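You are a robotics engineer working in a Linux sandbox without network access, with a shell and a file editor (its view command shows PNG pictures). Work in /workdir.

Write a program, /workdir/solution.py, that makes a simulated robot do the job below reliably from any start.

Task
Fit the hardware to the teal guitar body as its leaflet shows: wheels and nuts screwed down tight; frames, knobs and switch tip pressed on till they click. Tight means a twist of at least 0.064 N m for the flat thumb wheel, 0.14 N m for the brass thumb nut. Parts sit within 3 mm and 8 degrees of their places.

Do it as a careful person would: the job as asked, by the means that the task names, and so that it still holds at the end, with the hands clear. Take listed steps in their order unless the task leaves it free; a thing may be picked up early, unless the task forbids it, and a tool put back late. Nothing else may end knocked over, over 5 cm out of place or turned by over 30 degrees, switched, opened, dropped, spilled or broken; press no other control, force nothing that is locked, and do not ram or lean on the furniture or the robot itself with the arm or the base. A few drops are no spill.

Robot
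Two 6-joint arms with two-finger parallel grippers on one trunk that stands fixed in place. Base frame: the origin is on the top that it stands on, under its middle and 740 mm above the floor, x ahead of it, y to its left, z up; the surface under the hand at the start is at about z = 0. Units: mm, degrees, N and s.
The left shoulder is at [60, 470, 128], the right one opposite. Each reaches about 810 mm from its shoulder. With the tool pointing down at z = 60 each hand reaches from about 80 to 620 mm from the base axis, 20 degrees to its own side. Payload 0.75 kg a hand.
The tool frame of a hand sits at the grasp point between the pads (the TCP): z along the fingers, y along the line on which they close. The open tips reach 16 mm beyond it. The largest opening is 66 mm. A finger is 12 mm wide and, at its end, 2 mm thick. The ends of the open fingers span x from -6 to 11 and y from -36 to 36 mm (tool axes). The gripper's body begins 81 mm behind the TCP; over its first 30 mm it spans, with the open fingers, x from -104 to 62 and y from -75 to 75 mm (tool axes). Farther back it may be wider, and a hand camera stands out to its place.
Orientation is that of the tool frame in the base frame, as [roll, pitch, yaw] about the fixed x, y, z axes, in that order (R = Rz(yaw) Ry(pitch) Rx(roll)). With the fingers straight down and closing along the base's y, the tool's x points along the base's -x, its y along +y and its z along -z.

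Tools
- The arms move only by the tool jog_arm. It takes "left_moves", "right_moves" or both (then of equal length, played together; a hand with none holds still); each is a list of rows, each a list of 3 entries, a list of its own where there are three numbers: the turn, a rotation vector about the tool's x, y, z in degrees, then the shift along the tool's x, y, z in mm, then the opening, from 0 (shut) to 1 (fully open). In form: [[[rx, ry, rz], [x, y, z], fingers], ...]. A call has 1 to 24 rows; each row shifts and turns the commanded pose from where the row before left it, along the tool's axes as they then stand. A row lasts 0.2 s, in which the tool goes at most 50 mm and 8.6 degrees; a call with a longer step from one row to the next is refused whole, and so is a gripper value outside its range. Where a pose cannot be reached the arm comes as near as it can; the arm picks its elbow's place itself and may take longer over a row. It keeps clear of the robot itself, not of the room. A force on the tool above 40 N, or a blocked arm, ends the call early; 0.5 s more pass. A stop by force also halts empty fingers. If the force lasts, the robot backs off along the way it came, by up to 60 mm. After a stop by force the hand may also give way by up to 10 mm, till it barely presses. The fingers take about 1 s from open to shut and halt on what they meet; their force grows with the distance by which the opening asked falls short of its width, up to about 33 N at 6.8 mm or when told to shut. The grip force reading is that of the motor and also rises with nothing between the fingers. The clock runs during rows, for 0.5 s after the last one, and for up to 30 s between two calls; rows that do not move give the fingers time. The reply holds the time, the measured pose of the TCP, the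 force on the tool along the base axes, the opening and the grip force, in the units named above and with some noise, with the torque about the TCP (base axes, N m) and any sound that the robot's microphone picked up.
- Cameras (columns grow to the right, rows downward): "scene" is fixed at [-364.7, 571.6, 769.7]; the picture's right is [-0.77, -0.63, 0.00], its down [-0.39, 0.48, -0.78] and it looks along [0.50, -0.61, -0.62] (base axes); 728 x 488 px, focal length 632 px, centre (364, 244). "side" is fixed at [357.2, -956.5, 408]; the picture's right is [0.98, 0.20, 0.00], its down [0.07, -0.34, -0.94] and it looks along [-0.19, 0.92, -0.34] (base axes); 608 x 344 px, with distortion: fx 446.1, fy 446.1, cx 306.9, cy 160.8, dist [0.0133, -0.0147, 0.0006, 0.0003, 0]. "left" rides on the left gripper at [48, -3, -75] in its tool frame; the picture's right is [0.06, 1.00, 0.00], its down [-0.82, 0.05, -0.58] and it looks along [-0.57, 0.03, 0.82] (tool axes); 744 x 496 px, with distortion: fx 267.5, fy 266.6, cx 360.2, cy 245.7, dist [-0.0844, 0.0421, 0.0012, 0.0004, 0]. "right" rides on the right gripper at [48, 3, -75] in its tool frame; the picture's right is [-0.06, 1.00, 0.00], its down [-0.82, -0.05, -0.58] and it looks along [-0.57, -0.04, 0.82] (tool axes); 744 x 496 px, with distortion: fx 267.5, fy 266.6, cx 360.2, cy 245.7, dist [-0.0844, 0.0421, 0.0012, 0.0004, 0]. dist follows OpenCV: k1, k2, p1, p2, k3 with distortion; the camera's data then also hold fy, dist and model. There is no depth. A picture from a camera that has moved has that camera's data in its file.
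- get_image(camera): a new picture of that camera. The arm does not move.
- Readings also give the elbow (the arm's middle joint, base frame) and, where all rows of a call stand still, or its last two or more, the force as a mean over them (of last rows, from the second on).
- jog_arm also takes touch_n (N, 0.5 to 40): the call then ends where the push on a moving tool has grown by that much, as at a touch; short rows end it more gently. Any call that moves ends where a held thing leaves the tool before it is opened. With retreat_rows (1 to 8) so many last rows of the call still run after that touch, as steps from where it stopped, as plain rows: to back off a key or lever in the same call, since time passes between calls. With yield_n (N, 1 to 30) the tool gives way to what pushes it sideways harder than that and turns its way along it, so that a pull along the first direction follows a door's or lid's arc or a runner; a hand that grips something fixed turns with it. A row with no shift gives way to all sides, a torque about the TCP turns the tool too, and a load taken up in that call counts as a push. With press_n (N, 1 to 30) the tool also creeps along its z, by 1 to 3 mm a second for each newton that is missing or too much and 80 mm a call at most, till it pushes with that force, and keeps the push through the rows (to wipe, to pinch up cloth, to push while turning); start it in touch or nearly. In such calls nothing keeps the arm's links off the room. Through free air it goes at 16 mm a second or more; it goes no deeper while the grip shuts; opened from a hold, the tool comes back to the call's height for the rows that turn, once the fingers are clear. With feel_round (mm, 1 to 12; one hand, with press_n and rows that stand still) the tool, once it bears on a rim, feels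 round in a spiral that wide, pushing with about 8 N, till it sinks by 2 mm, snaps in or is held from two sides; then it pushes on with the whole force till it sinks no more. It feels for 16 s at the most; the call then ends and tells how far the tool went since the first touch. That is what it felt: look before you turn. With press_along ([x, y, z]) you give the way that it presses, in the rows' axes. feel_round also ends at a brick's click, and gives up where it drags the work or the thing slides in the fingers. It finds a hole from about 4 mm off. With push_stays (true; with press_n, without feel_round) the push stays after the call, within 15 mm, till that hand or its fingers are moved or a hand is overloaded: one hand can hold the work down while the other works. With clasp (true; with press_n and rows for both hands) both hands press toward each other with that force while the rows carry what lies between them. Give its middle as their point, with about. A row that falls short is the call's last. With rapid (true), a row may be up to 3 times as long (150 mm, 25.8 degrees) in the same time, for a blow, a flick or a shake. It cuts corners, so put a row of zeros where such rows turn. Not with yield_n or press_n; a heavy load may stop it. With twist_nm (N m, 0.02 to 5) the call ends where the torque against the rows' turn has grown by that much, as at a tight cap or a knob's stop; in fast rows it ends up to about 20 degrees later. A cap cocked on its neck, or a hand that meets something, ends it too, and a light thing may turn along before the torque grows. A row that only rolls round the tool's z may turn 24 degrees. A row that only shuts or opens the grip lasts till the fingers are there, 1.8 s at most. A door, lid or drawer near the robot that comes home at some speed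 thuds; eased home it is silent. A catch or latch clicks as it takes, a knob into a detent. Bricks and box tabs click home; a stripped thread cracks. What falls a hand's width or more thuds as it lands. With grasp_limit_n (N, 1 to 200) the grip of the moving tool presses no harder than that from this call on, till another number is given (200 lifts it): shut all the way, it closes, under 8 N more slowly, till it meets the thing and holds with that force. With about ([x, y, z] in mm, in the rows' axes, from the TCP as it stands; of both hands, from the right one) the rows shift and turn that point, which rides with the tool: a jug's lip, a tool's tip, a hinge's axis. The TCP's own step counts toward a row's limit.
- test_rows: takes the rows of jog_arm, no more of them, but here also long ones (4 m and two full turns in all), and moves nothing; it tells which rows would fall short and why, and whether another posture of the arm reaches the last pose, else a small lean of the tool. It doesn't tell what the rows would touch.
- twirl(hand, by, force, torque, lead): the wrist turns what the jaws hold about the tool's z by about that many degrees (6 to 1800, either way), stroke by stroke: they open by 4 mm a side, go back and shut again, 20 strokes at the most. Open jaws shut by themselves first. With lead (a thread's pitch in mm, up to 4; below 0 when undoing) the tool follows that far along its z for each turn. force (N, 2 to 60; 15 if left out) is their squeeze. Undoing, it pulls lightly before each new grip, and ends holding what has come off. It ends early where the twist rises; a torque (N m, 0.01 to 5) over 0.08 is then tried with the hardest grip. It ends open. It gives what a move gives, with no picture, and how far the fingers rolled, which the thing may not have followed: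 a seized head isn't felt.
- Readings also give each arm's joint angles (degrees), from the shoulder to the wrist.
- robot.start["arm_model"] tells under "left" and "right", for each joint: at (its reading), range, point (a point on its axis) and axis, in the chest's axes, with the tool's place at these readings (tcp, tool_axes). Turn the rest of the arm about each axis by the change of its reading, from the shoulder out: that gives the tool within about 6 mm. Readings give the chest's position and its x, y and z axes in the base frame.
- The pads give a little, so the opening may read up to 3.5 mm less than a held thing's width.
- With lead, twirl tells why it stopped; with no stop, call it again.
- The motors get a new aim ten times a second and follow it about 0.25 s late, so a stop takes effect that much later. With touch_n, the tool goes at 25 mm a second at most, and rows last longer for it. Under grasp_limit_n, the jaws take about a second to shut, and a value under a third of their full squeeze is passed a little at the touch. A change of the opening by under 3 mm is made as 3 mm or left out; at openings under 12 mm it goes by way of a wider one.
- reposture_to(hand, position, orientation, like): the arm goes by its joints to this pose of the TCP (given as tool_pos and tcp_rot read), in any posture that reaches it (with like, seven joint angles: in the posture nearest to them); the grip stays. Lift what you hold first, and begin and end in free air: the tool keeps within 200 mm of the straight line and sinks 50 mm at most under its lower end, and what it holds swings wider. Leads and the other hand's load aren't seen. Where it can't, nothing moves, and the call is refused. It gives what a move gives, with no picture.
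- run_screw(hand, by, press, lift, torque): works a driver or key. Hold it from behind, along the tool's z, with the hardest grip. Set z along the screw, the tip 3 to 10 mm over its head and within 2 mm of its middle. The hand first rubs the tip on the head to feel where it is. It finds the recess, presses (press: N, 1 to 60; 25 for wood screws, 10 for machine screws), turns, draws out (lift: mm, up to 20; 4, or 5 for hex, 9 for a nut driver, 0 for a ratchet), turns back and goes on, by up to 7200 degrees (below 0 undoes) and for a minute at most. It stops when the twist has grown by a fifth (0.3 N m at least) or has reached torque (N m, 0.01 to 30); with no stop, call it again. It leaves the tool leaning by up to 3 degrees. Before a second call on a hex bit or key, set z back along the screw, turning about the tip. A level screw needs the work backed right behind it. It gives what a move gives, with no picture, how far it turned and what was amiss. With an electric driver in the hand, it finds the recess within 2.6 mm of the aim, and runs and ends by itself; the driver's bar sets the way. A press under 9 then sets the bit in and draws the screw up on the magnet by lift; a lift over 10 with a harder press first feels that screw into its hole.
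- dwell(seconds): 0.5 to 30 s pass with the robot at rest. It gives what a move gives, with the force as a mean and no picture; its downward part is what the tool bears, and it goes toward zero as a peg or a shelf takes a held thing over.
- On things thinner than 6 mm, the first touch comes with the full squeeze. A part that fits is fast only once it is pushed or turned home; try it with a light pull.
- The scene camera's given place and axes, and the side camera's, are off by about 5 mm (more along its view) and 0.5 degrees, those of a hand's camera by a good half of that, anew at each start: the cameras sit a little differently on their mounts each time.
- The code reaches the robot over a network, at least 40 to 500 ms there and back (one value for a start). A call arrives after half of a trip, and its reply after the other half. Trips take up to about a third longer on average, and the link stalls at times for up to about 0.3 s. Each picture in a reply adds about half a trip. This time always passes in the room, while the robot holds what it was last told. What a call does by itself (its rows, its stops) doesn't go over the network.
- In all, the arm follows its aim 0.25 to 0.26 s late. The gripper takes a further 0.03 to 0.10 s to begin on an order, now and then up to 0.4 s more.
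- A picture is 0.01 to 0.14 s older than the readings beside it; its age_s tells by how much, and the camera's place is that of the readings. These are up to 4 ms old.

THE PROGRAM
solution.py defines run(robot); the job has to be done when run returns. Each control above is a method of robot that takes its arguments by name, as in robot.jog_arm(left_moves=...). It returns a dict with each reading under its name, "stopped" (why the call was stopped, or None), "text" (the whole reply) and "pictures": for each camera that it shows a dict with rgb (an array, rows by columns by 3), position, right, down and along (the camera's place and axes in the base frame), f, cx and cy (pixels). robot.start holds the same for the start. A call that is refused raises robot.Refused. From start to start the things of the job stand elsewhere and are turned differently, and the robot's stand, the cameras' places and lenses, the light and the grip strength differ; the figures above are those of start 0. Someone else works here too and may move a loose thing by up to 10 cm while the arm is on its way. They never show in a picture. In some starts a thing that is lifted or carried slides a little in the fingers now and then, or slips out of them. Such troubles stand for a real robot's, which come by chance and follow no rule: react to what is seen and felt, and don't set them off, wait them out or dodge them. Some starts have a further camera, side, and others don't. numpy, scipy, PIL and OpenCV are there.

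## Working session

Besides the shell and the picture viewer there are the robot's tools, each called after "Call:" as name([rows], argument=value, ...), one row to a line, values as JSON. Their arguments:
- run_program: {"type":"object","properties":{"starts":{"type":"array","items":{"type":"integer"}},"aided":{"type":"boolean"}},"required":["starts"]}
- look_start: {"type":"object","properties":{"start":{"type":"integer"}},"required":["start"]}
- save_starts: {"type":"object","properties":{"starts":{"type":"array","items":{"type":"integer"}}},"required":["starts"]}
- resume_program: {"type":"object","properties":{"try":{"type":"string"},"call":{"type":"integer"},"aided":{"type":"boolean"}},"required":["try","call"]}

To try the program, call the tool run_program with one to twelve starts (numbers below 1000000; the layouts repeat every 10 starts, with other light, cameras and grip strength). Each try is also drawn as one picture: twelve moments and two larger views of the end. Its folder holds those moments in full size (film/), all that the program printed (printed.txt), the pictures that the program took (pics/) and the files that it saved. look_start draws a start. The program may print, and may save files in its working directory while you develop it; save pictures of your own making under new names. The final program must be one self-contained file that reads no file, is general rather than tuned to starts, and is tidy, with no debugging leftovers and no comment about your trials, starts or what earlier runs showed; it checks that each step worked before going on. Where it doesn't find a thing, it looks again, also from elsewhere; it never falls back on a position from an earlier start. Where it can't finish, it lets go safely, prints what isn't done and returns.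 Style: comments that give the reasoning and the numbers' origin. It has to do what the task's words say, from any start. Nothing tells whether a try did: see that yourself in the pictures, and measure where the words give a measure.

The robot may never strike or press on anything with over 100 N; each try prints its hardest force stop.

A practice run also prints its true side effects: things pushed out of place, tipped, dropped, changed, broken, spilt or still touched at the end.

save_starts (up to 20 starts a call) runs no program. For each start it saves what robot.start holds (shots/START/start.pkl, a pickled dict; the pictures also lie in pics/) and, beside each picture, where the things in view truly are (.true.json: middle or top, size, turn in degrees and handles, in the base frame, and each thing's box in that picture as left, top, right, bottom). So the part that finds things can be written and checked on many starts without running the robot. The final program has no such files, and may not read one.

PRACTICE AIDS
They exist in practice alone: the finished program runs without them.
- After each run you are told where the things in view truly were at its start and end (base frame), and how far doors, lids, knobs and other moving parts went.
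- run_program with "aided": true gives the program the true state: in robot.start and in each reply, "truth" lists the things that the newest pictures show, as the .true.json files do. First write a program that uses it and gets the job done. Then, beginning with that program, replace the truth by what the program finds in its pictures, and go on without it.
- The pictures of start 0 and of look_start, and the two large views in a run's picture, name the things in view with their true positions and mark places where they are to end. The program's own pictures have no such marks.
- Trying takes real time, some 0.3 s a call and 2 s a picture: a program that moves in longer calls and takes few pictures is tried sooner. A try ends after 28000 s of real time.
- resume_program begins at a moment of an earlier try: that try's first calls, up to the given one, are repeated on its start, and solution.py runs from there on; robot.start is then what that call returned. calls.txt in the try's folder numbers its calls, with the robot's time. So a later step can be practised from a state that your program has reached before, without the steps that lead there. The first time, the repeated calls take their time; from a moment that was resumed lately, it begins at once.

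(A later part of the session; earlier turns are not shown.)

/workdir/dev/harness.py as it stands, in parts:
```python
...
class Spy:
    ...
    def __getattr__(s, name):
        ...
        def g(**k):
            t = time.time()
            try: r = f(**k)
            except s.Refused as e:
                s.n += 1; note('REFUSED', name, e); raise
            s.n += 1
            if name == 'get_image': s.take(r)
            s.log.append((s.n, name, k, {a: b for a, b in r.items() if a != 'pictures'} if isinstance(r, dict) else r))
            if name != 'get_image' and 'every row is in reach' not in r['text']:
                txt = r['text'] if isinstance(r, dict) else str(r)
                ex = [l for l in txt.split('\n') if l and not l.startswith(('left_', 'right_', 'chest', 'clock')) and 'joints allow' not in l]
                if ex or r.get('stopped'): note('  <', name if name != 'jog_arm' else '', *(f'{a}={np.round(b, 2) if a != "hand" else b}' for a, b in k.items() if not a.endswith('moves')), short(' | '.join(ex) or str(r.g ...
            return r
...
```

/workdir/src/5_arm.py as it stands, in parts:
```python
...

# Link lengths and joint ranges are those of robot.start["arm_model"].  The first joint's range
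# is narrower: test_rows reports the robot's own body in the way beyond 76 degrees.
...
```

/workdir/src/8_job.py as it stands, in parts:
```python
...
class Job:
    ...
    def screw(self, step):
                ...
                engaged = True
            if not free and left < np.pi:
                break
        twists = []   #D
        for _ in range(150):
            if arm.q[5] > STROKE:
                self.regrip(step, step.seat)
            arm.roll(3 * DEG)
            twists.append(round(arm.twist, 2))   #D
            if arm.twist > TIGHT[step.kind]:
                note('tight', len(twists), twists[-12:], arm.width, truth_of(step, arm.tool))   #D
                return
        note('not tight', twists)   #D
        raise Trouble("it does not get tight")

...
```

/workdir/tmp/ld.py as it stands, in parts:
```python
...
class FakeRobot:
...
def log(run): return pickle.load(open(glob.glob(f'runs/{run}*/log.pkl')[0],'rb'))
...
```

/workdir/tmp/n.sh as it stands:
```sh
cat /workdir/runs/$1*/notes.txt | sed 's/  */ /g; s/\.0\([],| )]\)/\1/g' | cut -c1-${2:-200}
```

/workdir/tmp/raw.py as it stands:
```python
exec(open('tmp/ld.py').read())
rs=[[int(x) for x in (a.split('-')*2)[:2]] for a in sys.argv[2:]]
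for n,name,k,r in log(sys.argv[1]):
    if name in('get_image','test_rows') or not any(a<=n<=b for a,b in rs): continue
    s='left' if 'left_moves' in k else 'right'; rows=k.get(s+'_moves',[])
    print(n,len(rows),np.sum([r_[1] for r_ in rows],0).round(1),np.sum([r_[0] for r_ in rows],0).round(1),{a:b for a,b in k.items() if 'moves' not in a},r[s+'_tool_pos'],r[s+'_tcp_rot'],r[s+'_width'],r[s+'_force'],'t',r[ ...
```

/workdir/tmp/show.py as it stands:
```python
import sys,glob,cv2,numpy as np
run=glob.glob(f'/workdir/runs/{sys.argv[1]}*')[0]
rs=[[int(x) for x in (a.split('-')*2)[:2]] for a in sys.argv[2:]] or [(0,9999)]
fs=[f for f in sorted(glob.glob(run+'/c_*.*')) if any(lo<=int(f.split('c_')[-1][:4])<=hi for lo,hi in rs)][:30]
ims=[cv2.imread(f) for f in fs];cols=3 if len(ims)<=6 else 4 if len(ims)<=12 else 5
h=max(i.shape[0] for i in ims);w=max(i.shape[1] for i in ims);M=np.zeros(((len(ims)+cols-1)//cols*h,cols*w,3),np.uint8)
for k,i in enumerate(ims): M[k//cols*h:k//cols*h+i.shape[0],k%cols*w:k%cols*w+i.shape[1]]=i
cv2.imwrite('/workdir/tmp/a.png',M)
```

```bash
cd /workdir; sed -i 's/twists.append(round(arm.twist, 2))/twists.append(round(float(arm.twist), 2))/' src/8_job.py; python3 tmp/raw.py 019_start0 214-220 264-269; tmp/n.sh 019_start0 400 | sed 's/np.float64//g; s/ yaw [-0-9]* / /; s/tilt 0 //' | awk '/===== 5/{f=1} f' | grep -v -E "cand|  body| body|in hand|regrip|stroke" | cut -c1-170 | head -120
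```

```text
214 2 [ 0.2 -0.1  6.1] [-0.1 -0.1  0.1] {} [341.3, 24.7, 59.5] [-179.9, 1.5, -179.7] 45.7 [1.3, -1.6, 8.9] t 289.7
215 6 [ 0.8  5.6 10. ] [-1.5  0.6 -0.4] {} [341.2, 24.9, 58.8] [179.9, 1.7, -179.8] 45.7 [2.2, -3.8, 14.3] t 291.6
216 5 [1.  1.7 6.3] [-0.7  0.3  0. ] {} [341.2, 25.0, 58.6] [180.0, 1.9, -179.9] 45.7 [-1.0, 0.7, 16.0] t 293.3
217 5 [1.  1.7 5.8] [-0.6  0.3  0. ] {} [340.9, 25.1, 57.8] [179.9, 1.8, -179.8] 45.9 [1.7, -1.5, 21.7] t 294.9
218 5 [ -5.   -9.4 -31.5] [ 3.6 -2.2 -0.1] {} [341.0, 25.4, 58.0] [179.8, 1.8, -179.8] 45.7 [-1.5, 2.9, -1.4] t 296.6
219 2 [ 0.  0. -0.] [ 0. -0. -0.] {} [340.3, 25.3, 57.9] [179.8, 1.6, -179.8] 55.8 [-1.0, 1.8, -0.5] t 297.9
220 6 [ -2.1  -1.1 -41.9] [ 0.5 -0.3 -0.1] {} [339.9, 26.8, 88.2] [179.2, 1.4, -179.7] 55.8 [-0.3, 0.0, -2.9] t 299.8
264 8 [-0.  0.  0.] [-0. -0. -0.] {'yield_n': 1} [332.5, -63.4, 60.7] [-179.9, -22.6, 2.1] 45.7 [2.4, 2.2, 11.7] t 372.3
265 2 [ 0.7 -1.9  2.8] [-1.9 -1.   1.8] {} [332.3, -63.4, 60.7] [178.6, -22.4, 0.2] 45.7 [1.8, 1.7, 13.2] t 373.6
266 10 [-26.1  -3.4  20.4] [ 1.8 -4.3 -0.1] {} [332.6, -62.9, 60.2] [177.8, -21.0, 0.7] 45.7 [1.0, 12.1, 23.2] t 376.3
267 5 [ 24.8   5.  -23.1] [-2.8  3.7 -0.4] {} [332.5, -62.8, 60.3] [177.7, -21.0, 0.6] 45.7 [2.7, -0.7, 14.3] t 378.0
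268 2 [0. 0. 0.] [-0. -0. -0.] {} [332.0, -67.6, 60.9] [176.5, -21.4, 0.4] 56.6 [5.3, -3.5, 10.3] t 379.2
269 6 [ 16.8   7.5 -39.7] [-2.   0.6 -0.1] {} [325.2, -69.7, 77.0] [177.0, -20.2, -0.6] 56.3 [0.5, 7.8, -5.0] t 381.1
[351] ===== 5 thumb wheel 0
[351] plan thumb wheel right 1 (358.1 -301.3 12|0.1 -0 0) tool (360.7 -299.8 28.7|0 -0 30) True
[353] spot (1.42 -0.06 -0.74|14.44 -1.94 0.15) z 8.9 0.95 59
[353] plan thumb wheel right 1.5 (358.8 -302.5 11.3|14.5 -1.9 -60.1) tool (352.1 -304.9 26.7|-1.9 14.5 -165.1) True
[356] spot (2.18 0.56 1.36|4.41 -33.64 130.48) z 10.2 0.94 64
[356] plan thumb wheel right 1.4 (357.4 -300.7 12.6|-14.4 -1.9 -119.8) tool (364 -303.1 28|2 14.4 -14.8) True
[359] spot (1.82 0.65 0.66|5.92 44.65 -174.03) z 10.6 1 62
[359] plan thumb wheel right 1.4 (357.6 -302.7 13|-14.3 1.9 75) tool (351.3 -299.6 28.4|-1.9 14.3 150) True
[362] spot (0.53 0.24 -0.52|-5.28 41.17 -161.42) z 10.1 0.97 65
[362] plan thumb wheel right 1.4 (357.8 -302.1 12.4|-14.3 -1.8 -106.2) tool (364.8 -302.9 27.9|2 14.2 -1.2) True
[365] spot (-0.19 -0.15 0.50|5.14 36.94 -146.18) z 10.6 1 63
[365] plan thumb wheel right 1.5 (357.8 -302 12.9|-14.1 1.9 117.4) tool (351.1 -304 28.4|-1.8 14.1 -167.5) True
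[368] spot (0.67 -0.02 0.39|4.57 -36.70 145.65) z 11 0.95 62
[368] plan thumb wheel right 1.4 (357.6 -301.3 13.3|-14.1 -1.7 -106.8) tool (364.4 -302.9 28.8|-1.8 14.1 -17.3) True
[371] spot (1.92 0.12 -0.23|3.86 -29.66 118.23) z 10.8 1 65
[371] plan thumb wheel right 1.4 (357.1 -303.2 13.2|-14 -1.8 15.1) tool (354.8 -296.6 28.6|-1.9 14 104.7) True
[373] spot (2.12 0.86 -0.19|4.77 -36.32 145.93) z 10.5 0.95 60
[373] TROUBLE it could not be got into a hand
[375] ===== 5 thumb wheel 1
[375] plan thumb wheel right 1.4 (358.9 -301.9 12.8|-14 -1.8 165.6) tool (358.5 -308.8 28.3|1.9 13.9 -89.4) True
[378] spot (1.25 0.02 0.03|4.48 32.86 -132.85) z 10.5 1 65
[378] plan thumb wheel right 1.4 (357.7 -301.9 12.8|-13.8 1.9 43.2) tool (354 -296.1 28.3|-1.8 13.8 118.2) True
[381] spot (0.95 -0.06 -0.46|4.99 -39.40 160.29) z 10.1 1 60
[381] plan thumb wheel right 1.4 (358.6 -301.6 12.4|-13.8 -1.7 -166.2) tool (361.4 -307.9 27.9|1.9 13.8 -61.2) True
[384] spot (0.85 -0.18 0.27|4.60 32.46 -133.07) z 10.4 1 65
[384] plan thumb wheel right 1.4 (357.8 -301.9 12.7|-13.6 1.9 71.3) tool (351.8 -298.5 28.2|-1.7 13.7 146.3) True
[387] spot (0.45 0.25 -0.61|5.08 -42.33 174.51) z 9.8 0.98 62
[387] plan thumb wheel right 1.3 (358 -301.5 12|-13.6 -1.6 -123.6) tool (363.9 -304.9 27.6|-1.7 13.6 -34) True
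[390] spot (1.84 0.00 0.40|3.88 -31.87 131.98) z 10.3 1 62
[390] plan thumb wheel right 1.3 (357 -303 12.5|-13.5 -1.6 12.2) tool (355.2 -296.5 28|-1.7 13.5 101.8) True
[392] spot (1.92 0.65 -0.05|4.31 -35.12 146.02) z 10.1 1 57
[392] plan thumb wheel right 1.4 (358.8 -302 12.3|-13.5 -1.6 162.4) tool (357.9 -308.8 27.9|1.9 13.5 -92.5) True
[395] spot (1.65 0.28 0.26|5.42 38.45 -160.51) z 10.3 1 56
[395] plan thumb wheel right 1.3 (357.1 -302.3 12.5|-13.5 1.9 11.9) tool (357 -295.5 28|-1.7 13.5 86.9) True
[398] spot (2.00 0.28 -0.32|4.30 -35.01 146.02) z 9.9 0.98 57
[398] TROUBLE it could not be got into a hand
[400] ===== 5 thumb wheel 2
[400] plan thumb wheel right 1.4 (359.1 -302.2 12.2|-13.5 -1.6 147.5) tool (356.6 -308.5 27.7|1.9 13.4 -107.4) True
[403] spot (1.83 0.45 0.59|5.39 38.33 -160.47) z 10.4 1 52
[403] plan thumb wheel right 1.3 (357.2 -302.2 12.6|-13.4 1.9 -3) tool (358.8 -295.5 28.1|-1.7 13.5 72.1) True
[406] spot (1.72 0.64 -0.54|4.72 -38.38 160.50) z 9.7 1 55
[406] plan thumb wheel right 1.4 (359 -302.2 11.9|-13.4 -1.6 147.5) tool (356.4 -308.5 27.5|1.9 13.4 -107.4) True
[409] spot (0.89 -0.03 0.31|4.17 28.34 -119.33) z 10 0.98 66
[409] plan thumb wheel right 1.3 (358.1 -302 12.2|-13.3 2 39.4) tool (354.9 -296 27.8|-1.6 13.3 114.5) True
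[412] spot (-0.01 -0.08 0.02|4.73 -41.35 174.87) z 10.1 1 58
[412] plan thumb wheel right 1.3 (358.2 -302 12.3|-13.3 -1.5 -155.4) tool (361.3 -308 27.8|-1.5 13.3 -65.8) True
[415] spot (1.13 -0.41 0.22|4.31 -37.89 160.41) z 10.4 1 52
[415] plan thumb wheel right 1.3 (357 -302.2 12.6|-13.3 -1.5 9.5) tool (355.5 -295.6 28.2|-1.5 13.3 99.1) True
[418] spot (2.23 -0.27 -0.52|3.56 -31.04 131.66) z 10 0.98 63
[418] plan thumb wheel right 1.4 (359.3 -302.2 12.2|-13.2 -1.5 144.8) tool (356.4 -308.3 27.8|2 13.2 -110.2) True
[421] spot (1.46 0.20 0.60|4.76 31.08 -133.13) z 10.5 0.98 64
[421] plan thumb wheel right 1.3 (357.8 -302 12.7|-13.1 2 22.6) tool (356.5 -295.4 28.3|-1.5 13.1 97.6) True
[424] spot (0.58 0.05 -0.33|4.42 -40.81 174.95) z 10.2 0.98 60
[424] TROUBLE it could not be got into a hand
[426] ===== 5 thumb wheel 3
[426] plan thumb wheel right 1.4 (358.4 -301.9 12.4|-13.1 -1.4 -172.3) tool (359.6 -308.5 28|-1.4 13.1 -82.6) True
[429] spot (1.45 -0.05 0.15|4.03 -37.40 160.56) z 10.4 1 52
[429] plan thumb wheel right 1.3 (356.9 -302.1 12.6|-13.1 -1.4 -7.4) tool (357.4 -295.4 28.2|-1.4 13.1 82.3) True
[432] spot (1.34 0.44 -0.71|-3.95 37.63 -162.04) z 9.7 0.97 65
[432] plan thumb wheel right 1.4 (358.3 -302 11.8|-13 -1.3 -173.8) tool (359.4 -308.6 27.4|-1.4 13 -84.1) True
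[435] spot (1.61 -0.13 0.62|3.83 -37.17 160.64) z 10.3 1 52
[435] plan thumb wheel right 1.3 (356.7 -302.2 12.5|-13 -1.3 -8.9) tool (357.4 -295.5 28.1|-1.4 13 80.8) True
[438] spot (1.94 0.57 -0.20|4.12 -40.38 174.83) z 10.1 0.98 60
[438] plan thumb wheel right 1.4 (358.7 -302 12.2|-13 -1.3 170.6) tool (358 -308.7 27.8|-1.3 13 -99.7) True
[441] spot (2.12 -0.01 0.37|3.42 -33.73 146.26) z 10.5 1 52
[441] plan thumb wheel right 1.3 (356.6 -301.7 12.6|-13 -1.3 -39.3) tool (360.6 -296.3 28.2|-1.3 13 50.4) True
[444] spot (1.82 0.68 -0.06|4.04 -40.24 174.72) z 10.3 1 59
[444] plan thumb wheel right 1.4 (358.5 -302.4 12.4|-13 -1.3 140.1) tool (354.5 -307.7 28|-1.3 13 -130.2) True
[447] spot (1.75 0.29 0.44|3.69 -37.01 160.90) z 10.7 0.96 52
[447] plan thumb wheel right 1.3 (356.9 -301.6 12.8|-13 -1.3 -54.8) tool (362.1 -297.4 28.4|-1.3 12.9 34.9) True
[450] spot (1.79 0.82 0.05|3.69 -36.95 160.70) z 10.6 1 52
[450] TROUBLE it could not be got into a hand
[452] ===== 6 tailpiece 0
[452] plan tailpiece right 0.5 (72.9 -312.9 -0.7|-0 0.3 73.5) tool (77.7 -314.2 17.4|-0.3 10 -16.6) True
[454] spot (0.05 -0.15 -1.24|0.24 0.02 0.21) z -2.2 0.9 148
[456] spot (0.46 -0.05 -0.23|0.20 0.02 0.08) z -2.6 0.89 147
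[459] TROUBLE the hand met something on its way down
[461] ===== 6 tailpiece 1
[461] plan tailpiece right 0.7 (72.5 -313.3 -2.2|0.4 -0.2 -106.3) tool (77.3 -314.6 17.4|-0.2 9.6 -16.3) True
[463] spot (-0.13 0.91 -0.91|0.02 -0.00 -0.15) z -3.5 0.95 148
[465] spot (0.18 -0.39 0.36|0.09 -0.00 0.16) z -3.3 0.85 147
[471] at grip [0.16 0.28 3.08]
[472] shut 18 [0.04 0.05 2.49]
[480] hover [-0.01 -0.99 2.49]
[481] peck [-0.03 0.34 -5.57] [-0.1 0.2 1.5]
[484] lowered [ 0.44 0.11 -21.8 ] of 20.799999999999997 [2.4 0.4 8.7] T[341, -151] z [45, 57]
[488] inspect (0.42 -0.45 1.28|2.62 0.32 0.19) 0.93 147 T[341, -151] z [45, 57]
[488] ===== 7 bridge 0
[488] plan bridge right 0 (530.5 -349 -0.6|0.1 0.6 93.3) tool (533.5 -348.7 18.1|-0.6 0.1 3.3) True
[490] spot (-0.55 0.42 -0.89|0.52 0.01 0.25) z -1.9 0.94 133
[492] spot (0.42 0.07 -0.62|0.43 0.04 0.06) z -2.9 0.95 127
[495] at grip [-0.89 -0.3 0.24]
[496] shut 12.9 [-0.67 3.46 0.29]
[504] hover [ 0.29 -0.12 3.2 ]
[505] peck [-0.06 -0.76 -6.19] [-0.3 0.9 2.7]
[507] lowered [ 0.13 -0.05 -16.16] of 12.7 [0.4 1.2 5.5] T[340, -104] tilt 2 z [50, 66]
[511] inspect (-0.04 -0.66 -2.28|-1.05 -0.07 0.35) 0.8 127 T[340, -104] tilt 5 z [46, 67]
[511] ===== 8 thumb nut 0
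[511] plan thumb nut right 0.5 (261.2 -424.9 0.1|-0.1 -0 -0) tool (264.1 -424.1 19.3|-0.1 0 15) True
[513] spot (-0.12 0.59 -0.04|0.01 0.01 -0.00) z 0 0.22 73
[513] plan thumb nut right 0.5 (327.2 -428.1 6|-0.1 0 0) tool (330.1 -427.3 25.2|-0.1 0 15) True
[515] spot (0.74 -2.22 0.58|0.12 -0.08 -0.00) z 6.6 0.82 73
[517] spot (0.07 0.07 -0.40|0.11 0.00 -0.00) z 6.2 0.92 74
[520] at grip [0.06 0.43 0.09]
[521] shut 17.3 [ 0.25 0.08 -0.13]
[531] hover [0.64 0.48 1.85]
[532] peck [-0.62 -0.04 -2.39] [ 0.8 0.4 11.3]
[533] lowered [-0.06 0.05 -2.43] of 2.799999999999997 [-0.1 -0.3 11.9] T[299, -152] z [63, 75]
[535] pull [-0.09 -0.02 0.2 ]
[636] tight 32 [(0.1), (0.12), (0.13), (0.17), (0.15), (0.21), (0.24), (0.21), (0.27), (0.26), (0.32), (0.42)] 16.7 T[299, -152] z [57, 69]
[640] inspect (-0.04 0.01 0.33|0.78 -0.49 -0.00) 0.98 56 T[299, -152] z [57, 69]
[640] ===== 9 thumb nut 0
[655] seek thumb nut ['(276.9 -372.8 -0|0.1 -0.1 0)']
[655] plan thumb nut right 0.5 (276.9 -372.8 -0|0.1 -0.1 0) tool (279.5 -371.3 19.2|0 -0.1 30) True
[657] spot (-0.23 -2.25 2.62|0.13 -0.02 0.00) z 2.6 0.99 73
[659] spot (0.18 0.25 -1.77|0.14 -0.03 0.00) z 0.8 0.97 73
[662] at grip [0.49 0.19 0.63]
[663] shut 17.7 [-0.44 -0.26 0.26]
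[672] hover [ 0.82 -0.71 3.14]
[673] peck [-0.12 0.23 -1.97] [ 0.5 1.3 12.4]
```

```bash
cd /workdir; tmp/n.sh 019_start0 400 | sed 's/np.float64//g; s/ yaw [-0-9]* / /; s/tilt 0 //' | awk '/===== 10/{f=1} f' | grep -v -E "cand|  body| body|regrip|stroke|File|\^\^|^ " | cut -c1-150 | head -60;  python3 tmp/show.py 019_start0 128 142 156 194 208 221 270 274 353 359 456 490 511 513 657 640
```

```text
[786] ===== 10 switch ring 0
[786] plan switch ring left 0.2 (430.9 233.2 14.1|-0 -0 0) tool (433 231.1 31.5|-0 -0.1 -45) True
[789] spot (0.64 0.01 -0.13|0.10 -0.01 0.00) z 13.9 0.89 73
[791] spot (0.07 0.18 -0.10|0.16 0.03 -0.00) z 13.7 0.93 73
[794] at grip [-0.33 -0.12 0.76]
[795] shut 33.7 [-1.28 0.18 -0.83]
[798] in hand (0.28 -0.09 0.02|0.02 -0.30 0.01) 0.7 60 w 33.7
[800] in hand (0.12 -0.06 0.21|0.09 -0.43 0.01) 0.87 60 w 33.7
[802] in hand (0.17 -0.06 0.08|0.03 -0.54 0.01) 0.83 60 w 33.7
[803] hover [0.05 0.28 3.93]
[804] peck [ 0.27 -0.2 -5.79] [ 1.1 -1.1 2.1]
[805] lowered [ 0. 0.1 -6.39] of 7.5 [-0.6 -0.7 10.7] T[430, 97] z [42, 45]
[809] inspect (-0.59 -0.25 1.82|-1.33 -1.20 -0.00) 0.77 73 T[430, 97] z [42, 45]
[809] ===== 11 pickguard 0
[809] plan pickguard left 0.3 (432.9 338 14.1|0.1 -0.3 -0.4) tool (432.8 335 28.3|0.3 0.1 -90.4) True
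[811] spot (0.25 -0.17 -0.57|-0.37 -0.09 -0.01) z 13.3 1 154
[813] spot (0.02 0.03 -0.01|-0.12 -0.07 0.00) z 13.1 1 154
[816] at grip [-0.35 -0.34 0.24]
[817] shut 35.5 [-2.07 -0.05 -0.23]
[820] in hand (0.99 0.33 -0.32|-0.08 0.48 -0.04) 0.93 133 w 35.5
[822] in hand (0.96 0.30 -0.30|-0.14 0.47 -0.02) 0.97 133 w 35.5
[824] in hand (0.96 0.32 -0.30|-0.01 0.44 -0.03) 0.95 133 w 35.5
[826] hover [-0.8 -1.05 2.97]
[827] peck [-0.37 -1.5 -0.28] [-0.7 1.5 9.7]
[828] < press_n=5 feel_round=3 press_along=[ 0.02 -0.01 1. ] the left went: [1.9, 0.8, -6.3] | row 10: sank [cmd=meas]
[828] felt [ 2.09 -0.6 -6.47] [0.04 2.17 7.21]
[829] lowered [-0.06 -0.06 -6.47] of 5.800000000000001 [ 0.6 -4.3 8.9] T[264, 41] z [49, 52]
[833] inspect (0.13 -0.49 0.08|0.19 0.00 -0.71) 0.92 154 T[264, 42] z [49, 52]
[833] ===== 12 switch tip 0
[833] plan switch tip right 11.3 (209.1 -313.4 6.2|90 0 -120.5) tool (197 -306.3 18.4|-0 0 149.5) (260.9 -414.8 6.3|-90 0 -120)
[836] spot (1.23 0.82 -1.77|-0.00 -1.62 0.00) z -0.9 0.86 57
[838] spot (-0.22 0.87 0.79|0.05 0.43 0.00) z -1.8 0.88 58
[841] at grip [-0.42 -0.56 -1. ]
[842] shut 11.4 [-0.76 -0.78 -1.2 ]
[844] in hand (-0.39 -0.12 0.17|-0.02 0.35 -0.01) 0.98 42 w 11.4
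[847] in hand (-0.04 -0.04 0.08|-0.01 -0.10 -0.11) 0.93 42 w 11.4
[852] < stops so far: 1, the hardest at 40 N | row 2: the force on the tool passed its limit at 40 N (the readings are from after the stop) [cmd=meas]
[852] TROUBLE stopped in row 2 (right hand): the force on the tool passed its limit at 40 N (the readings are from after the stop)
[853] < stops so far: 1, the hardest at 40 N
[854] < stops so far: 1, the hardest at 40 N
[854] ===== 12 switch tip 1
[855] in hand (-0.01 -0.00 0.01|-0.00 -0.02 -0.02) 0.93 42 w 11.4
[856] < stops so far: 1, the hardest at 40 N
[857] in hand (0.07 -0.01 -0.23|-0.00 -0.30 0.07) 0.9 42 w 11.4
[858] < stops so far: 1, the hardest at 40 N
[859] < stops so far: 1, the hardest at 40 N
[860] < stops so far: 1, the hardest at 40 N
[861] < stops so far: 1, the hardest at 40 N
[862] < stops so far: 1, the hardest at 40 N
[862] put down (260.9 -365.2 6.3|-90 0 -60) sunk 2.1
[863] < stops so far: 1, the hardest at 40 N
[864] < stops so far: 1, the hardest at 40 N
[865] < stops so far: 1, the hardest at 40 N
[865] TROUBLE the grip does not suit the place
[866] < stops so far: 1, the hardest at 40 N
[867] < stops so far: 1, the hardest at 40 N
[867] ===== 12 switch tip 2
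[867] plan switch tip right 9.8 (261.1 -365.4 4.2|-90 0 -60) tool (278.9 -355.2 15|-0 35 30) True
[868] < stops so far: 1, the hardest at 40 N
[869] spot (-1.29 0.92 -0.94|-0.05 -1.28 -0.00) z -3 0.88 40
```

View /workdir/tmp/a.png

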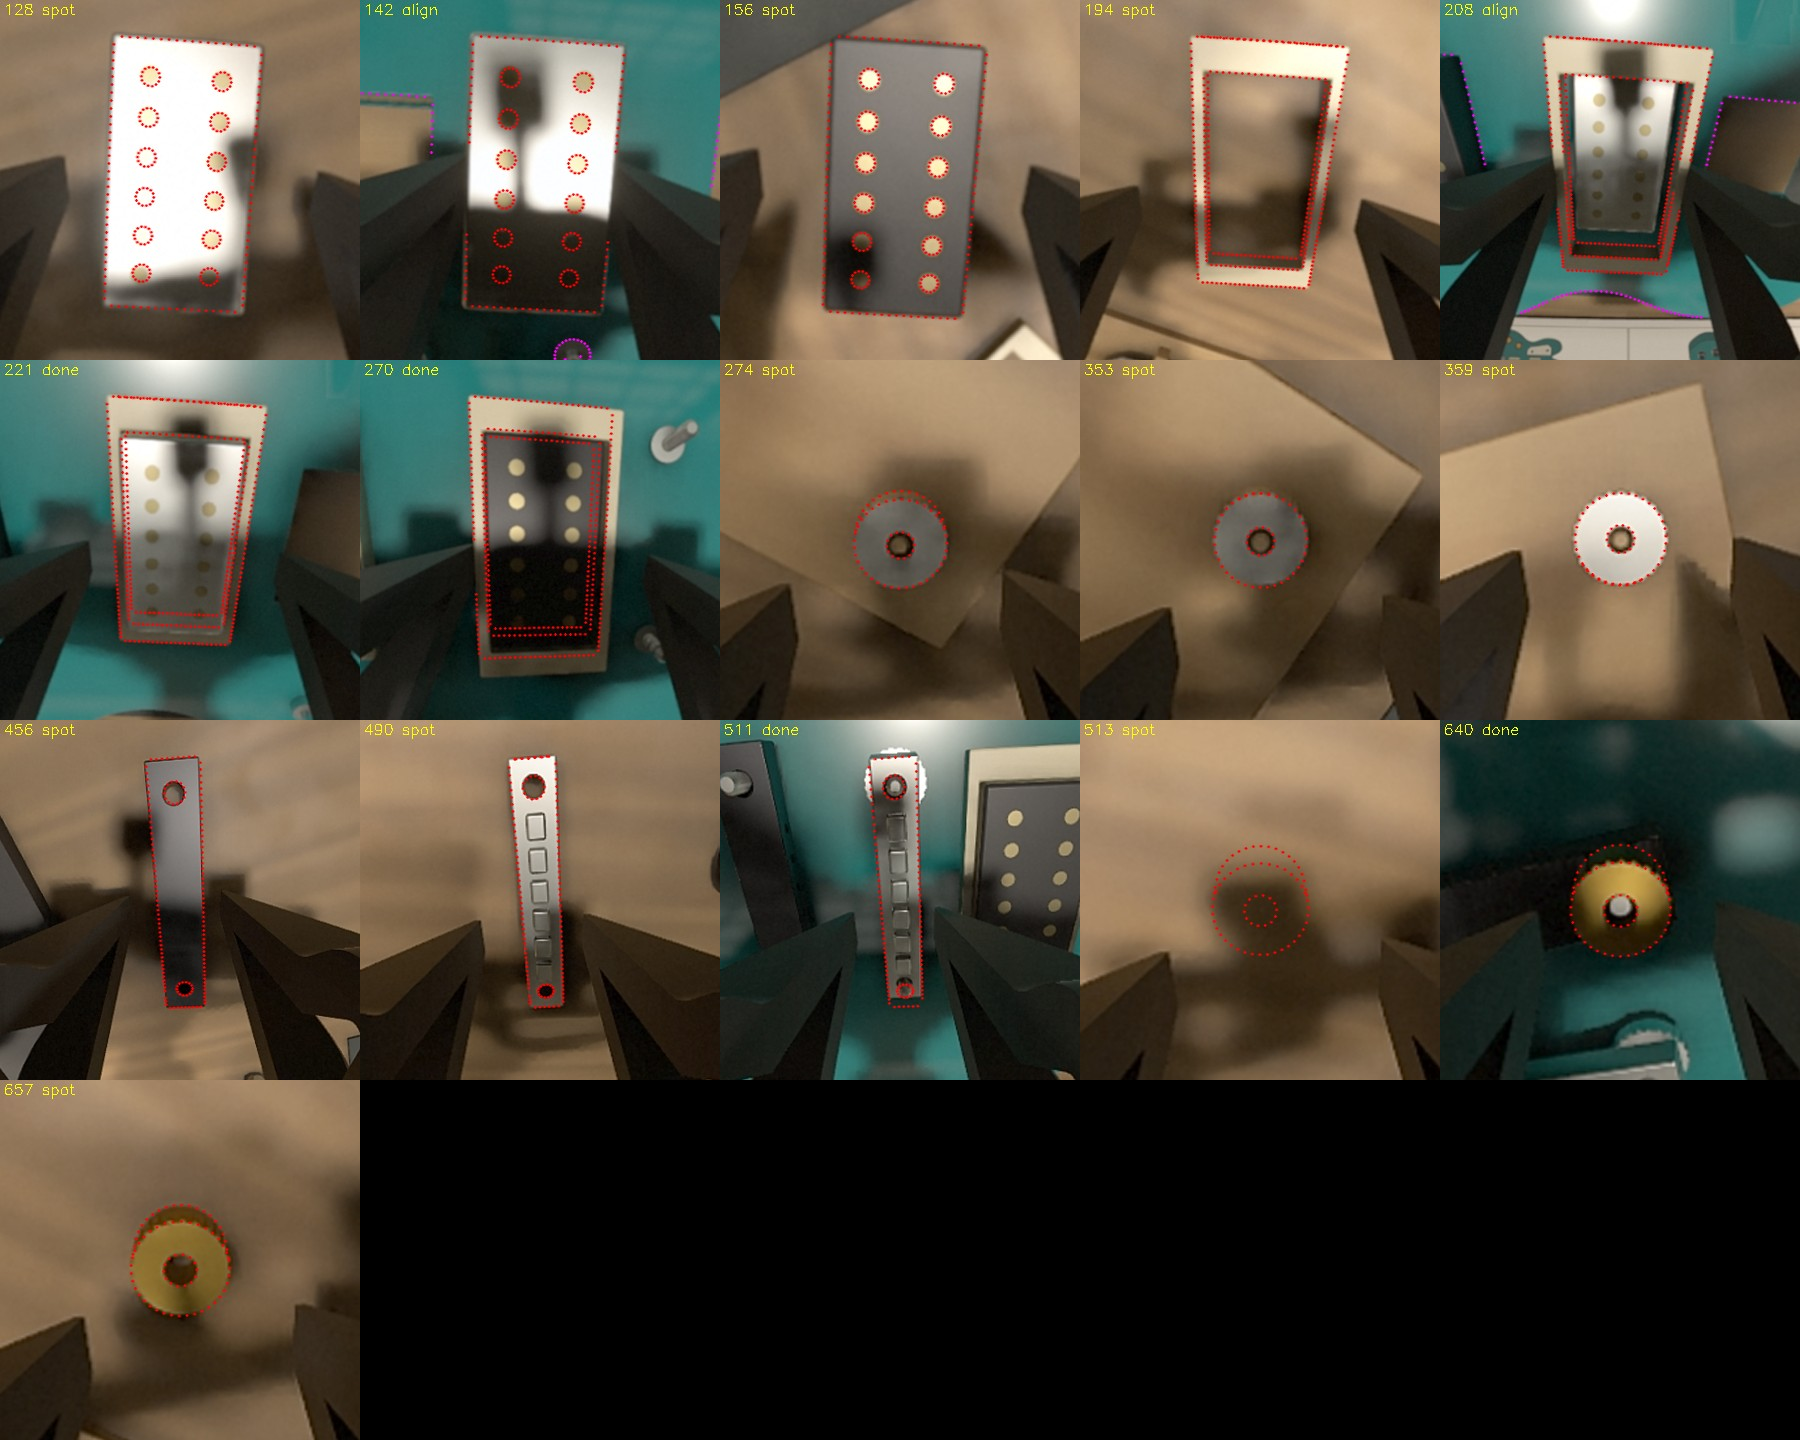

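```bash
cd /workdir; python3 tmp/raw.py 019_start0 172-173 457-459 467-472 494-496 848-853 | cut -c1-190; tmp/n.sh 019_start0 400 | sed 's/np.float64//g; s/ yaw [-0-9]* / /; s/tilt 0 //' | awk '/===== 12 switch tip 2/{f=1} f' | grep -v -E "stops so far|File|\^\^|^ " | cut -c1-150 | head -20; echo; tmp/n.sh 019_start4 400 | sed 's/np.float64//g; s/ yaw [-0-9]* / /; s/tilt 0 //' | awk '/===== 9/{f=1} f' | grep -E "=====|TROUBLE|push|lowered|peck|felt|inspect|plan s|put|pull|tight" | cut -c1-150 | uniq -f1 | head -70
```

```text
173 2 [-1.9 -0.7  8.7] [0.5 0.5 0.2] {} [330.9, -62.3, 89.0] [178.4, -21.9, 0.5] 37.2 [1.2, -1.3, 1.8] t 216.1
457 2 [-2.   1.2  6.8] [-0.6 -0.3 -0.2] {} [76.7, -306.7, 31.9] [179.7, -10.9, 160.7] 32.8 [1.2, 0.3, 2.1] t 763.4
458 2 [-1.4 -0.4  6.3] [-0.1  0.1  0.1] {} [75.4, -307.5, 25.3] [179.6, -11.2, 161.2] 32.8 [-0.5, 1.0, 2.7] t 764.4
459 2 [-2.6  0.8  6.6] [-0.1 -0.2  0.6] {} [75.6, -307.5, 22.8] [179.6, -11.3, 161.2] 32.8 [-1.4, 1.5, 3.9] t 765.3
467 2 [-1.9 -0.1  7.4] [ 0.  -0.2  0.1] {} [75.8, -307.4, 25.9] [179.6, -11.2, 161.3] 32.8 [-0.5, 0.6, 3.1] t 773.5
468 2 [-2.4  0.5  6.4] [-0.1 -0.3  0.7] {} [77.2, -307.3, 22.2] [179.5, -10.5, 161.2] 32.8 [0.5, 0.3, 2.4] t 774.3
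469 7 [-1.8  0.3  2.6] [-0.   0.4  0.9] {} [78.3, -306.8, 22.2] [179.7, -10.9, 159.8] 32.8 [0.7, 1.3, 2.8] t 776.4
470 7 [ 2.  -1.3  3.3] [ 0.2 -0.  -1.4] {} [75.8, -307.6, 21.5] [179.7, -11.1, 161.4] 32.8 [0.9, 0.6, 2.9] t 778.5
471 7 [-1.8  0.7  1.9] [-0.2 -0.2  0.8] {} [76.9, -307.0, 22.3] [179.6, -10.6, 160.4] 32.8 [0.9, -0.9, 2.2] t 780.4
472 4 [-0.  0.  0.] [-0. -0. -0.] {} [76.8, -307.2, 21.7] [179.7, -10.6, 160.4] 18.0 [1.2, -0.6, 4.8] t 782.0
494 2 [-0.5  1.1  5.2] [-0.4  0.1  0.3] {} [537.1, -346.4, 23.9] [178.3, 1.1, -178.9] 28.1 [-1.7, -0.7, 1.2] t 806.9
495 2 [-0.7 -0.3  7.5] [ 0.4 -0.1 -0.4] {} [537.1, -346.6, 16.6] [178.4, 0.8, -178.9] 28.1 [-5.2, -1.2, 4.7] t 808.0
496 4 [ 0. -0.  0.] [ 0. -0. -0.] {} [537.3, -342.9, 16.7] [178.1, 1.0, -178.7] 12.9 [1.0, 1.6, 4.8] t 809.8
848 2 [ 0.9 -0.   8.1] [ 0.4 -0.6 -0.6] {} [277.0, -416.6, 36.9] [178.2, -0.4, 147.2] 11.4 [0.3, -0.7, 1.4] t 1328.4
849 2 [-1.8 -1.1  7.1] [-0.  -0.2  0.5] {} [277.4, -417.6, 30.4] [178.4, -0.1, 146.6] 11.4 [0.7, -0.8, 2.8] t 1329.5
850 2 [-0.1  0.3  7. ] [-0.3  0.2 -0.4] {} [278.0, -417.0, 23.4] [178.2, 0.0, 147.0] 11.4 [0.0, 1.4, 2.7] t 1330.5
851 2 [-0.2 -0.4  7. ] [ 0.  -0.   0.1] {} [278.3, -417.0, 16.4] [178.1, 0.0, 146.9] 11.4 [1.7, -0.2, 2.6] t 1331.6
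852 2 [-0.5 -0.7  7. ] [ 0.1 -0.1 -0.1] {} [278.2, -417.0, 16.4] [178.0, 0.0, 147.0] 11.4 [-1.3, 0.1, 4.3] t 1333.0
853 2 [0. 0. 0.] [ 0. -0.  0.] {} [278.3, -417.0, 16.4] [178.1, 0.0, 147.0] 11.4 [-1.0, 0.1, 1.4] t 1334.0
[867] ===== 12 switch tip 2
[867] plan switch tip right 9.8 (261.1 -365.4 4.2|-90 0 -60) tool (278.9 -355.2 15|-0 35 30) True
[869] spot (-1.29 0.92 -0.94|-0.05 -1.28 -0.00) z -3 0.88 40
[871] spot (-0.02 -0.03 -0.08|0.01 1.81 0.00) z -3 0.95 39
[874] at grip [-0.42 -0.89 0.69]
[875] shut 11.2 [-1.46 0.92 0.83]
[878] in hand (0.02 0.06 -0.76|0.02 0.15 -0.07) 0.9 20 w 11.1
[878] body (2.51 0.92 -0.79|-0.12 -0.02 -0.37) 0.98 127
[880] in hand (2.01 0.08 1.90|-0.04 15.05 -0.03) 0.85 40 w 11.1
[880] body (-0.26 -0.14 -0.09|-0.02 0.01 0.03) 0.98 123
[882] in hand (0.42 0.02 -1.27|0.08 -0.22 -0.11) 1 21 w 11.1
[882] body (0.03 -0.54 -0.54|-0.09 0.02 -0.23) 0.94 82
[884] hover [-0.35 0.85 4.05]
[885] peck [-0.45 1.4 -1.73] [1.2 2.1 3. ]
[886] lowered [ 0.03 -0.04 -3.92] of 9.600000000000001 [-5.5 -4.4 4.1] 
[886] TROUBLE it did not go onto its place
[888] ===== 12 switch tip 3
[890] in hand (0.23 0.01 -0.42|0.01 0.11 -0.02) 0.95 21 w 11.1
[890] body (-0.05 0.36 -0.65|-0.14 -0.00 0.22) 0.96 113
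[892] in hand (0.24 0.02 -0.43|0.01 0.09 -0.01) 0.95 21 w 11.1

[614] ===== 9 thumb nut 0
[632] peck [-0.07 1.61 0.12] [ 0.5 0.2 12.9]
[633] felt [ 0.36 -1.07 -2.75] [0.29 1.06 7.42]
[634] lowered [-0.01 -0.06 -2.87] of 2.799999999999997 [-5.9 -7.3 5.7] T[380, -153] z [63, 75]
[636] pull [-1.26 -0.77 0.38]
[655] TROUBLE the hand met something on its way down
[657] ===== 9 thumb nut 1
[672] put down (330 -360 0|0 0 -75) sunk 4.0
[675] TROUBLE it has turned in the fingers
[677] ===== 9 thumb nut 2
[789] TROUBLE it lies where no hand can take it
[791] ===== 9 thumb nut 3
[791] TROUBLE it lies where no hand can take it
[793] ===== 10 switch ring 0
[793] plan switch ring left 0.2 (481.6 265.7 13.8|0 -0 -0) tool (482.4 262.8 31.2|0 0 -75) True
[803] TROUBLE stopped in row 3 (left hand): the held thing left the tool
[806] ===== 11 pickguard 0
[823] peck [-0.19 -0.18 -6.15] [ 1.4 -1.4 3.8]
[824] lowered [-0.11 -0.12 -6.26] of 5.800000000000001 [ 0.8 -1.3 12.6] T[264, 41] tilt 1 z [49, 52]
[828] inspect (0.62 -0.44 -0.37|-0.08 0.02 -0.08) 0.97 154 T[264, 41] z [49, 52]
[828] ===== 12 switch tip 0
[828] plan switch tip right 8 (363.4 -413.8 12.2|90 -0 -45.3) tool (348.3 -428.7 20.3|0 40 -135.3) True
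[851] peck [ 1.17 1.43 -0.97] [1.9 4. 3.3]
[852] felt [-0.29 1.43 -6.54] [1.56 1.56 6.46]
[853] lowered [ 0.36 0.49 -6.59] of 9.600000000000001 [ -8.7 -12.4 4.3] 
[853] TROUBLE it did not go onto its place
[855] ===== 12 switch tip 1
[863] peck [ 0.22 1.02 -1.66] [1.5 0.8 4.3]
[864] lowered [ 0.05 0.28 -1.7 ] of 9.600000000000001 [ -4.5 -10.1 3.2] 
[864] TROUBLE it did not go onto its place
[866] ===== 12 switch tip 2
[876] peck [-0.64 2.12 -1.83] [0.8 0.8 4.8]
[877] lowered [ 0.11 0.29 -1.83] of 9.600000000000001 [ -5.2 -10. 5.8] 
[877] TROUBLE it did not go onto its place
[879] ===== 12 switch tip 3
[887] peck [ 0.5 0.48 -2. ] [1.7 1.6 5.7]
[888] lowered [ 0.2 0.07 -2.01] of 9.600000000000001 [-5.1 -8.2 4.2] 
[888] TROUBLE it did not go onto its place
[898] put down (510 -300 0|0 0 -30) sunk 0.6
[901] ===== 13 black knob 0
[919] peck [-0.18 0. -5.93] [0.7 2.2 2.1]
[920] lowered [ 0.29 0.34 -9.34] of 8.899999999999999 [-0.8 -0.4 13.9] T[231, -143] z [45, 61]
[921] push 10 [-0. 0. -0.1] [-0.83 -0.63 14.52] 23.8 []
[922] push 14 [ 0.08 -0.44 -0.99] [-0.33 0.57 18.38] 23.8 ['snap']
[926] inspect (-0.05 -0.16 -0.11|-1.38 -0.27 -0.00) 0.71 116 T[231, -143] z [44, 60]
[926] ===== 14 black knob 0
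[943] peck [-0.09 0.35 -5.12] [1.3 2. 2.5]
[945] lowered [ 0.44 0.34 -9.03] of 8.899999999999999 [-0.1 -0.1 13.5] T[255, -188] z [45, 61]
[946] push 10 [-0.1 -0.1 0. ] [ 0.26 0.4 13.28] 24 []
[947] push 14 [-0.22 -0.32 -0.1 ] [-0.19 0.58 15.4 ] 24 []
[948] push 18 [-0.52 0.06 -0.79] [ 0.2 0.71 17.83] 24 ['snap']
[952] inspect (0.17 0.51 -1.59|-0.57 -0.83 -0.00) 0.67 117 T[254, -189] z [44, 60]
[952] ===== 15 gold knob 0
[969] peck [0.46 1.06 1.34] [ 0.8 1.5 11.8]
[970] felt [ 0.48 0.42 -4.36] [0.78 0.34 6.54]
[971] lowered [ 0.02 -0.07 -4.87] of 8.899999999999999 [ 1.5 1.5 14.4] T[249, -48] tilt 7 z [45, 64]
[971] TROUBLE it did not go onto its place
[973] ===== 15 gold knob 1
[981] peck [-0.55 0.14 -4.88] [ 0.5 -1.5 2.5]
[982] lowered [ 0.2 -0.2 -5.58] of 8.899999999999999 [ 0. -1.6 12.3] T[249, -48] tilt 2 z [45, 62]
[982] TROUBLE it did not go onto its place
[984] ===== 15 gold knob 2
[992] peck [-0.09 -0.25 -5.68] [0.6 1.6 2.9]
[993] lowered [ 0.12 0.02 -5.98] of 8.899999999999999 [ 0.3 1.7 13.3] T[249, -48] z [45, 61]
[993] TROUBLE it did not go onto its place
[995] ===== 15 gold knob 3
[1004] peck [0.4 0.92 1.05] [-1.5 -3.9 12. ]
[1005] felt [-0.05 0.09 -6.52] [ 0.02 -2.18 7.18]
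[1006] lowered [ 0.03 -0.08 -6.82] of 8.899999999999999 [ 0.5 0.5 14.7] T[249, -48] tilt 5 z [44, 62]
[1007] push 10 [ 0.01 -0.06 -0.21] [ 1.1 1.83 14.87] 23.2 []
```

```bash
cd /workdir; sed -i "s/not l.startswith(('left_', 'right_', 'chest', 'clock'))/not l.startswith(('left_', 'right_', 'chest', 'clock', 'stops so far'))/" dev/harness.py; tmp/n.sh 019_start4 400 | sed 's/np.float64//g; s/ yaw [-0-9]* / /; s/tilt 0 //' | awk '/===== 8/{f=1} /===== 9 thumb nut 1/{f=0} f' | grep -E "stroke|regrip|pull|TROU|tight|lowered" | cut -c1-170; python3 tmp/raw.py 019_start4 633-655 | cut -c1-180; grep "^\[[0-9]*\] body.*card" runs/019_start0/notes.txt; python3 - <<'E'
exec(open('tmp/ld.py').read())
for n,name,k,r in log('019_start0'):
    if n in (458,459,468): print(r['right_joint angles'], r['text'][-200:].replace('\n','|') if n==459 else '')
print([ (j['range']) if isinstance(j,dict) else j for j in [FakeRobot(0).start['arm_model']['right']['range']]])
E
```

```text
[508] lowered [ 0.09 0.04 -2.14] of 2.799999999999997 [-0.6 -0.5 13.2] T[299, -152] z [63, 75]
[509] stroke left 2007 tw 0.06 w 16.8 [ 0.2 1.2 12.6] T[299, -152] z [63, 75]
[510] pull [-0.33 -0.28 0.18]
[515] regrip [2.06 1.15 0.17] T[299, -152] z [63, 75]
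[523] stroke left 1687 tw 0.10 w 16.8 [2.8 3.6 5.7] T[299, -152] z [62, 74]
[527] regrip [ 0.79 0.65 -2.33] T[299, -152] z [62, 74]
[534] stroke left 1368 tw 0.05 w 16.8 [2.7 3. 3.2] T[299, -152] z [61, 73]
[538] regrip [ 0.95 0.03 -2.3 ] T[299, -152] z [61, 73]
[544] stroke left 1050 tw 0.12 w 16.8 [2.4 2.3 1.6] T[299, -152] z [60, 72]
[548] regrip [0.59 0.7 0.71] T[299, -152] z [60, 72]
[550] stroke left 731 tw 0.04 w 16.8 [1.5 1.1 0.3] T[298, -152] z [59, 71]
[554] regrip [0.39 1.75 2.17] T[298, -152] z [59, 71]
[560] stroke left 413 tw 0.01 w 16.8 [3.6 4.2 4.8] T[298, -152] z [58, 70]
[564] regrip [-0.24 2.02 -0.55] T[298, -152] z [58, 70]
[570] stroke left 93 tw 0.03 w 16.8 [3.4 3.9 4.9] T[298, -152] z [57, 69]
[574] regrip [ 2.76 0.63 -1.4 ] T[298, -152] z [57, 69]
[580] stroke left 40 tw 0.07 w 16.8 [-1.1 -2.8 1.9] T[298, -152] z [57, 69]
[610] tight 30 [(0.12), (0.09), (0.15), (0.12), (0.19), (0.22), (0.16), (0.2), (0.3), (0.33), (0.34), (0.38)] 17 T[298, -152] z [57, 69]
[634] lowered [-0.01 -0.06 -2.87] of 2.799999999999997 [-5.9 -7.3 5.7] T[380, -153] z [63, 75]
[635] stroke left 1999 tw 0.08 w 16.8 [ 0. -1.2 9.5] T[380, -153] z [63, 75]
[636] pull [-1.26 -0.77 0.38]
[641] regrip [-0.12 0.8 -3.49] T[379, -154] z [63, 75]
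[647] stroke left 1679 tw 0.11 w 16.8 [1. 1. 6.2] T[379, -154] z [62, 74]
[651] regrip [ 2.71 0.46 -2.11] T[379, -154] z [62, 74]
[655] TROUBLE the hand met something on its way down
633 10 [0. 0. 0.] [-0.  0.  0.] {'press_n': 5, 'feel_round': 3, 'press_along': [np.float64(0.013589538543411574), np.float64(0.006994861107353308), np.float64(0.9998831913580036)]}
634 2 [-1.4  1.5  6.5] [ 0.9  2.  -0.1] {} [381.6, -151.7, 80.9] [179.7, 0.3, -133.7] 16.8 [-5.9, -7.3, 5.7] t 988.5
635 8 [0 0 0] [  0.    0.  161.9] {'about': [2.5, 0, 0], 'twist_nm': 0.1} [378.5, -155.6, 80.1] [-179.8, 0.5, 65.0] 16.8 [0.0, -1.2, 9.5] t 990.7
636 2 [  0.4   0.1 -14.8] [-0.   0.1 -0.3] {} [377.3, -156.3, 80.5] [-179.6, 0.9, 64.8] 16.8 [-0.2, -2.3, -12.4] t 991.7
637 2 [-3.3 -0.3  9. ] [ 0.3 -0.9  0.1] {} [377.2, -156.4, 80.4] [-179.6, 0.9, 64.8] 16.8 [4.2, 4.6, 1.4] t 992.7
638 2 [-0.1 -0.   0.1] [ 0. -0. -0.] {} [377.2, -156.4, 80.4] [-179.6, 0.9, 64.8] 16.8 [4.7, 3.2, 4.0] t 993.7
639 3 [0. 0. 0.] [-0. -0.  0.] {} [377.8, -155.8, 80.3] [-179.7, 0.6, 64.8] 31.8 [2.9, 2.9, 1.2] t 995.9
640 15 [0 0 0] [   0.     0.  -319.8] {'about': [2.5, 0, 0]} [375.8, -153.7, 78.0] [179.6, 1.4, 24.3] 31.8 [4.8, 4.2, -1.2] t 999.5
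642 3 [  2.3  -0.9 -19.8] [0.1 0.3 0.2] {} [374.4, -155.0, 90.6] [179.4, 2.0, 24.4] 31.8 [-0.8, -0.2, -3.4] t 1001.0
643 2 [-1.6  1.7 -0.3] [1.1 1.4 0.3] {} [376.1, -152.7, 96.4] [-179.5, -0.3, 24.5] 31.8 [5.4, 6.6, -0.4] t 1002.0
644 2 [-1.8  2.1 14.4] [-0.3 -1.2  0.2] {} [375.6, -155.6, 91.1] [-179.4, -0.1, 24.1] 31.8 [2.3, 1.9, 2.0] t 1003.0
645 2 [ 0.1 -1.4  9.7] [-0.2 -0.1 -0.4] {} [376.5, -155.3, 82.3] [-179.5, -0.1, 24.4] 31.8 [0.9, 0.2, 2.3] t 1004.0
646 4 [0. 0. 0.] [ 0. -0. -0.] {} [376.3, -155.2, 81.8] [-179.5, -0.1, 24.4] 16.8 [1.2, 2.0, 4.9] t 1005.6
647 15 [0 0 0] [  0.    0.  319.9] {'about': [2.5, 0, 0], 'twist_nm': 0.1} [377.4, -156.3, 80.7] [-179.4, 0.1, 64.6] 16.8 [1.0, 1.0, 6.2] t 1009.8
648 2 [ 1.9  0.7 -4.5] [-0.   0.2  0.1] {} [377.4, -156.3, 80.8] [-179.4, 0.1, 64.6] 16.8 [-4.0, -4.6, -2.8] t 1010.8
649 3 [-0. -0.  0.] [-0.  0.  0.] {} [378.2, -155.8, 80.7] [-179.5, -0.2, 64.6] 31.8 [3.2, 2.7, 0.9] t 1013.1
650 15 [0 0 0] [   0.     0.  -319.6] {'about': [2.5, 0, 0]} [378.9, -154.7, 78.0] [-179.8, 0.8, 23.5] 31.8 [5.7, 5.7, 0.2] t 1016.7
652 3 [  3.7  -1.6 -19.4] [0.1 0.3 0.3] {} [378.3, -155.0, 90.1] [180.0, 1.4, 23.6] 31.8 [-0.1, -0.5, -3.9] t 1018.2
653 2 [-5.4 -0.4  0.6] [0.5 0.6 0.3] {} [377.9, -154.3, 95.0] [-179.5, 0.1, 23.6] 31.8 [6.3, 5.7, 0.0] t 1019.2
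654 2 [-2.3  0.5 11.1] [-0.  -0.6  0.2] {} [374.5, -155.5, 85.9] [-179.0, 0.2, 23.3] 31.8 [5.1, 5.0, -1.2] t 1020.2
655 2 [1.7 1.6 8.1] [-0.8 -0.2 -0.4] {} [376.5, -156.7, 85.1] [-179.6, -0.1, 23.5] 31.8 [-0.1, -0.6, 2.4] t 1021.2
[45] body (336.9 -61.4 42.0|0.0 0.0 0.1) card (523.0 42.7 0.0|0.0 0.0 2.0) [array([ 0.66, -0.42,  0.69, -2.17,  0.42, -0.79]), array([ 0.25,  0.55, -0.98, -1.32,  1.29,  0.77])]
[70.7, -22.6, 0.0, 156.1, 15.5, 47.1, 78.8] 
[70.7, -22.0, 0.0, 156.3, 15.7, 46.4, 78.5]  body; short by 4.0 mm and 0.0 degrees)|right joints allow a turn about the tool's z of: [60.0, 0.0]|chest position: [-0.1, -0.1, 127.9]|chest axes: [[1.0, 0.0, 0.0], [0.0, 1.0, 0.0], [0.0, 0.0, 1.0]]
[71.0, -21.9, 0.0, 156.3, 14.8, 46.1, 79.5] 
[[[-175.0, 175.0], [-104.0, 70.0], [0.0, 0.0], [2.0, 178.0], [-175.0, 175.0], [-105.0, 126.0], [-175.0, 175.0]]]
```

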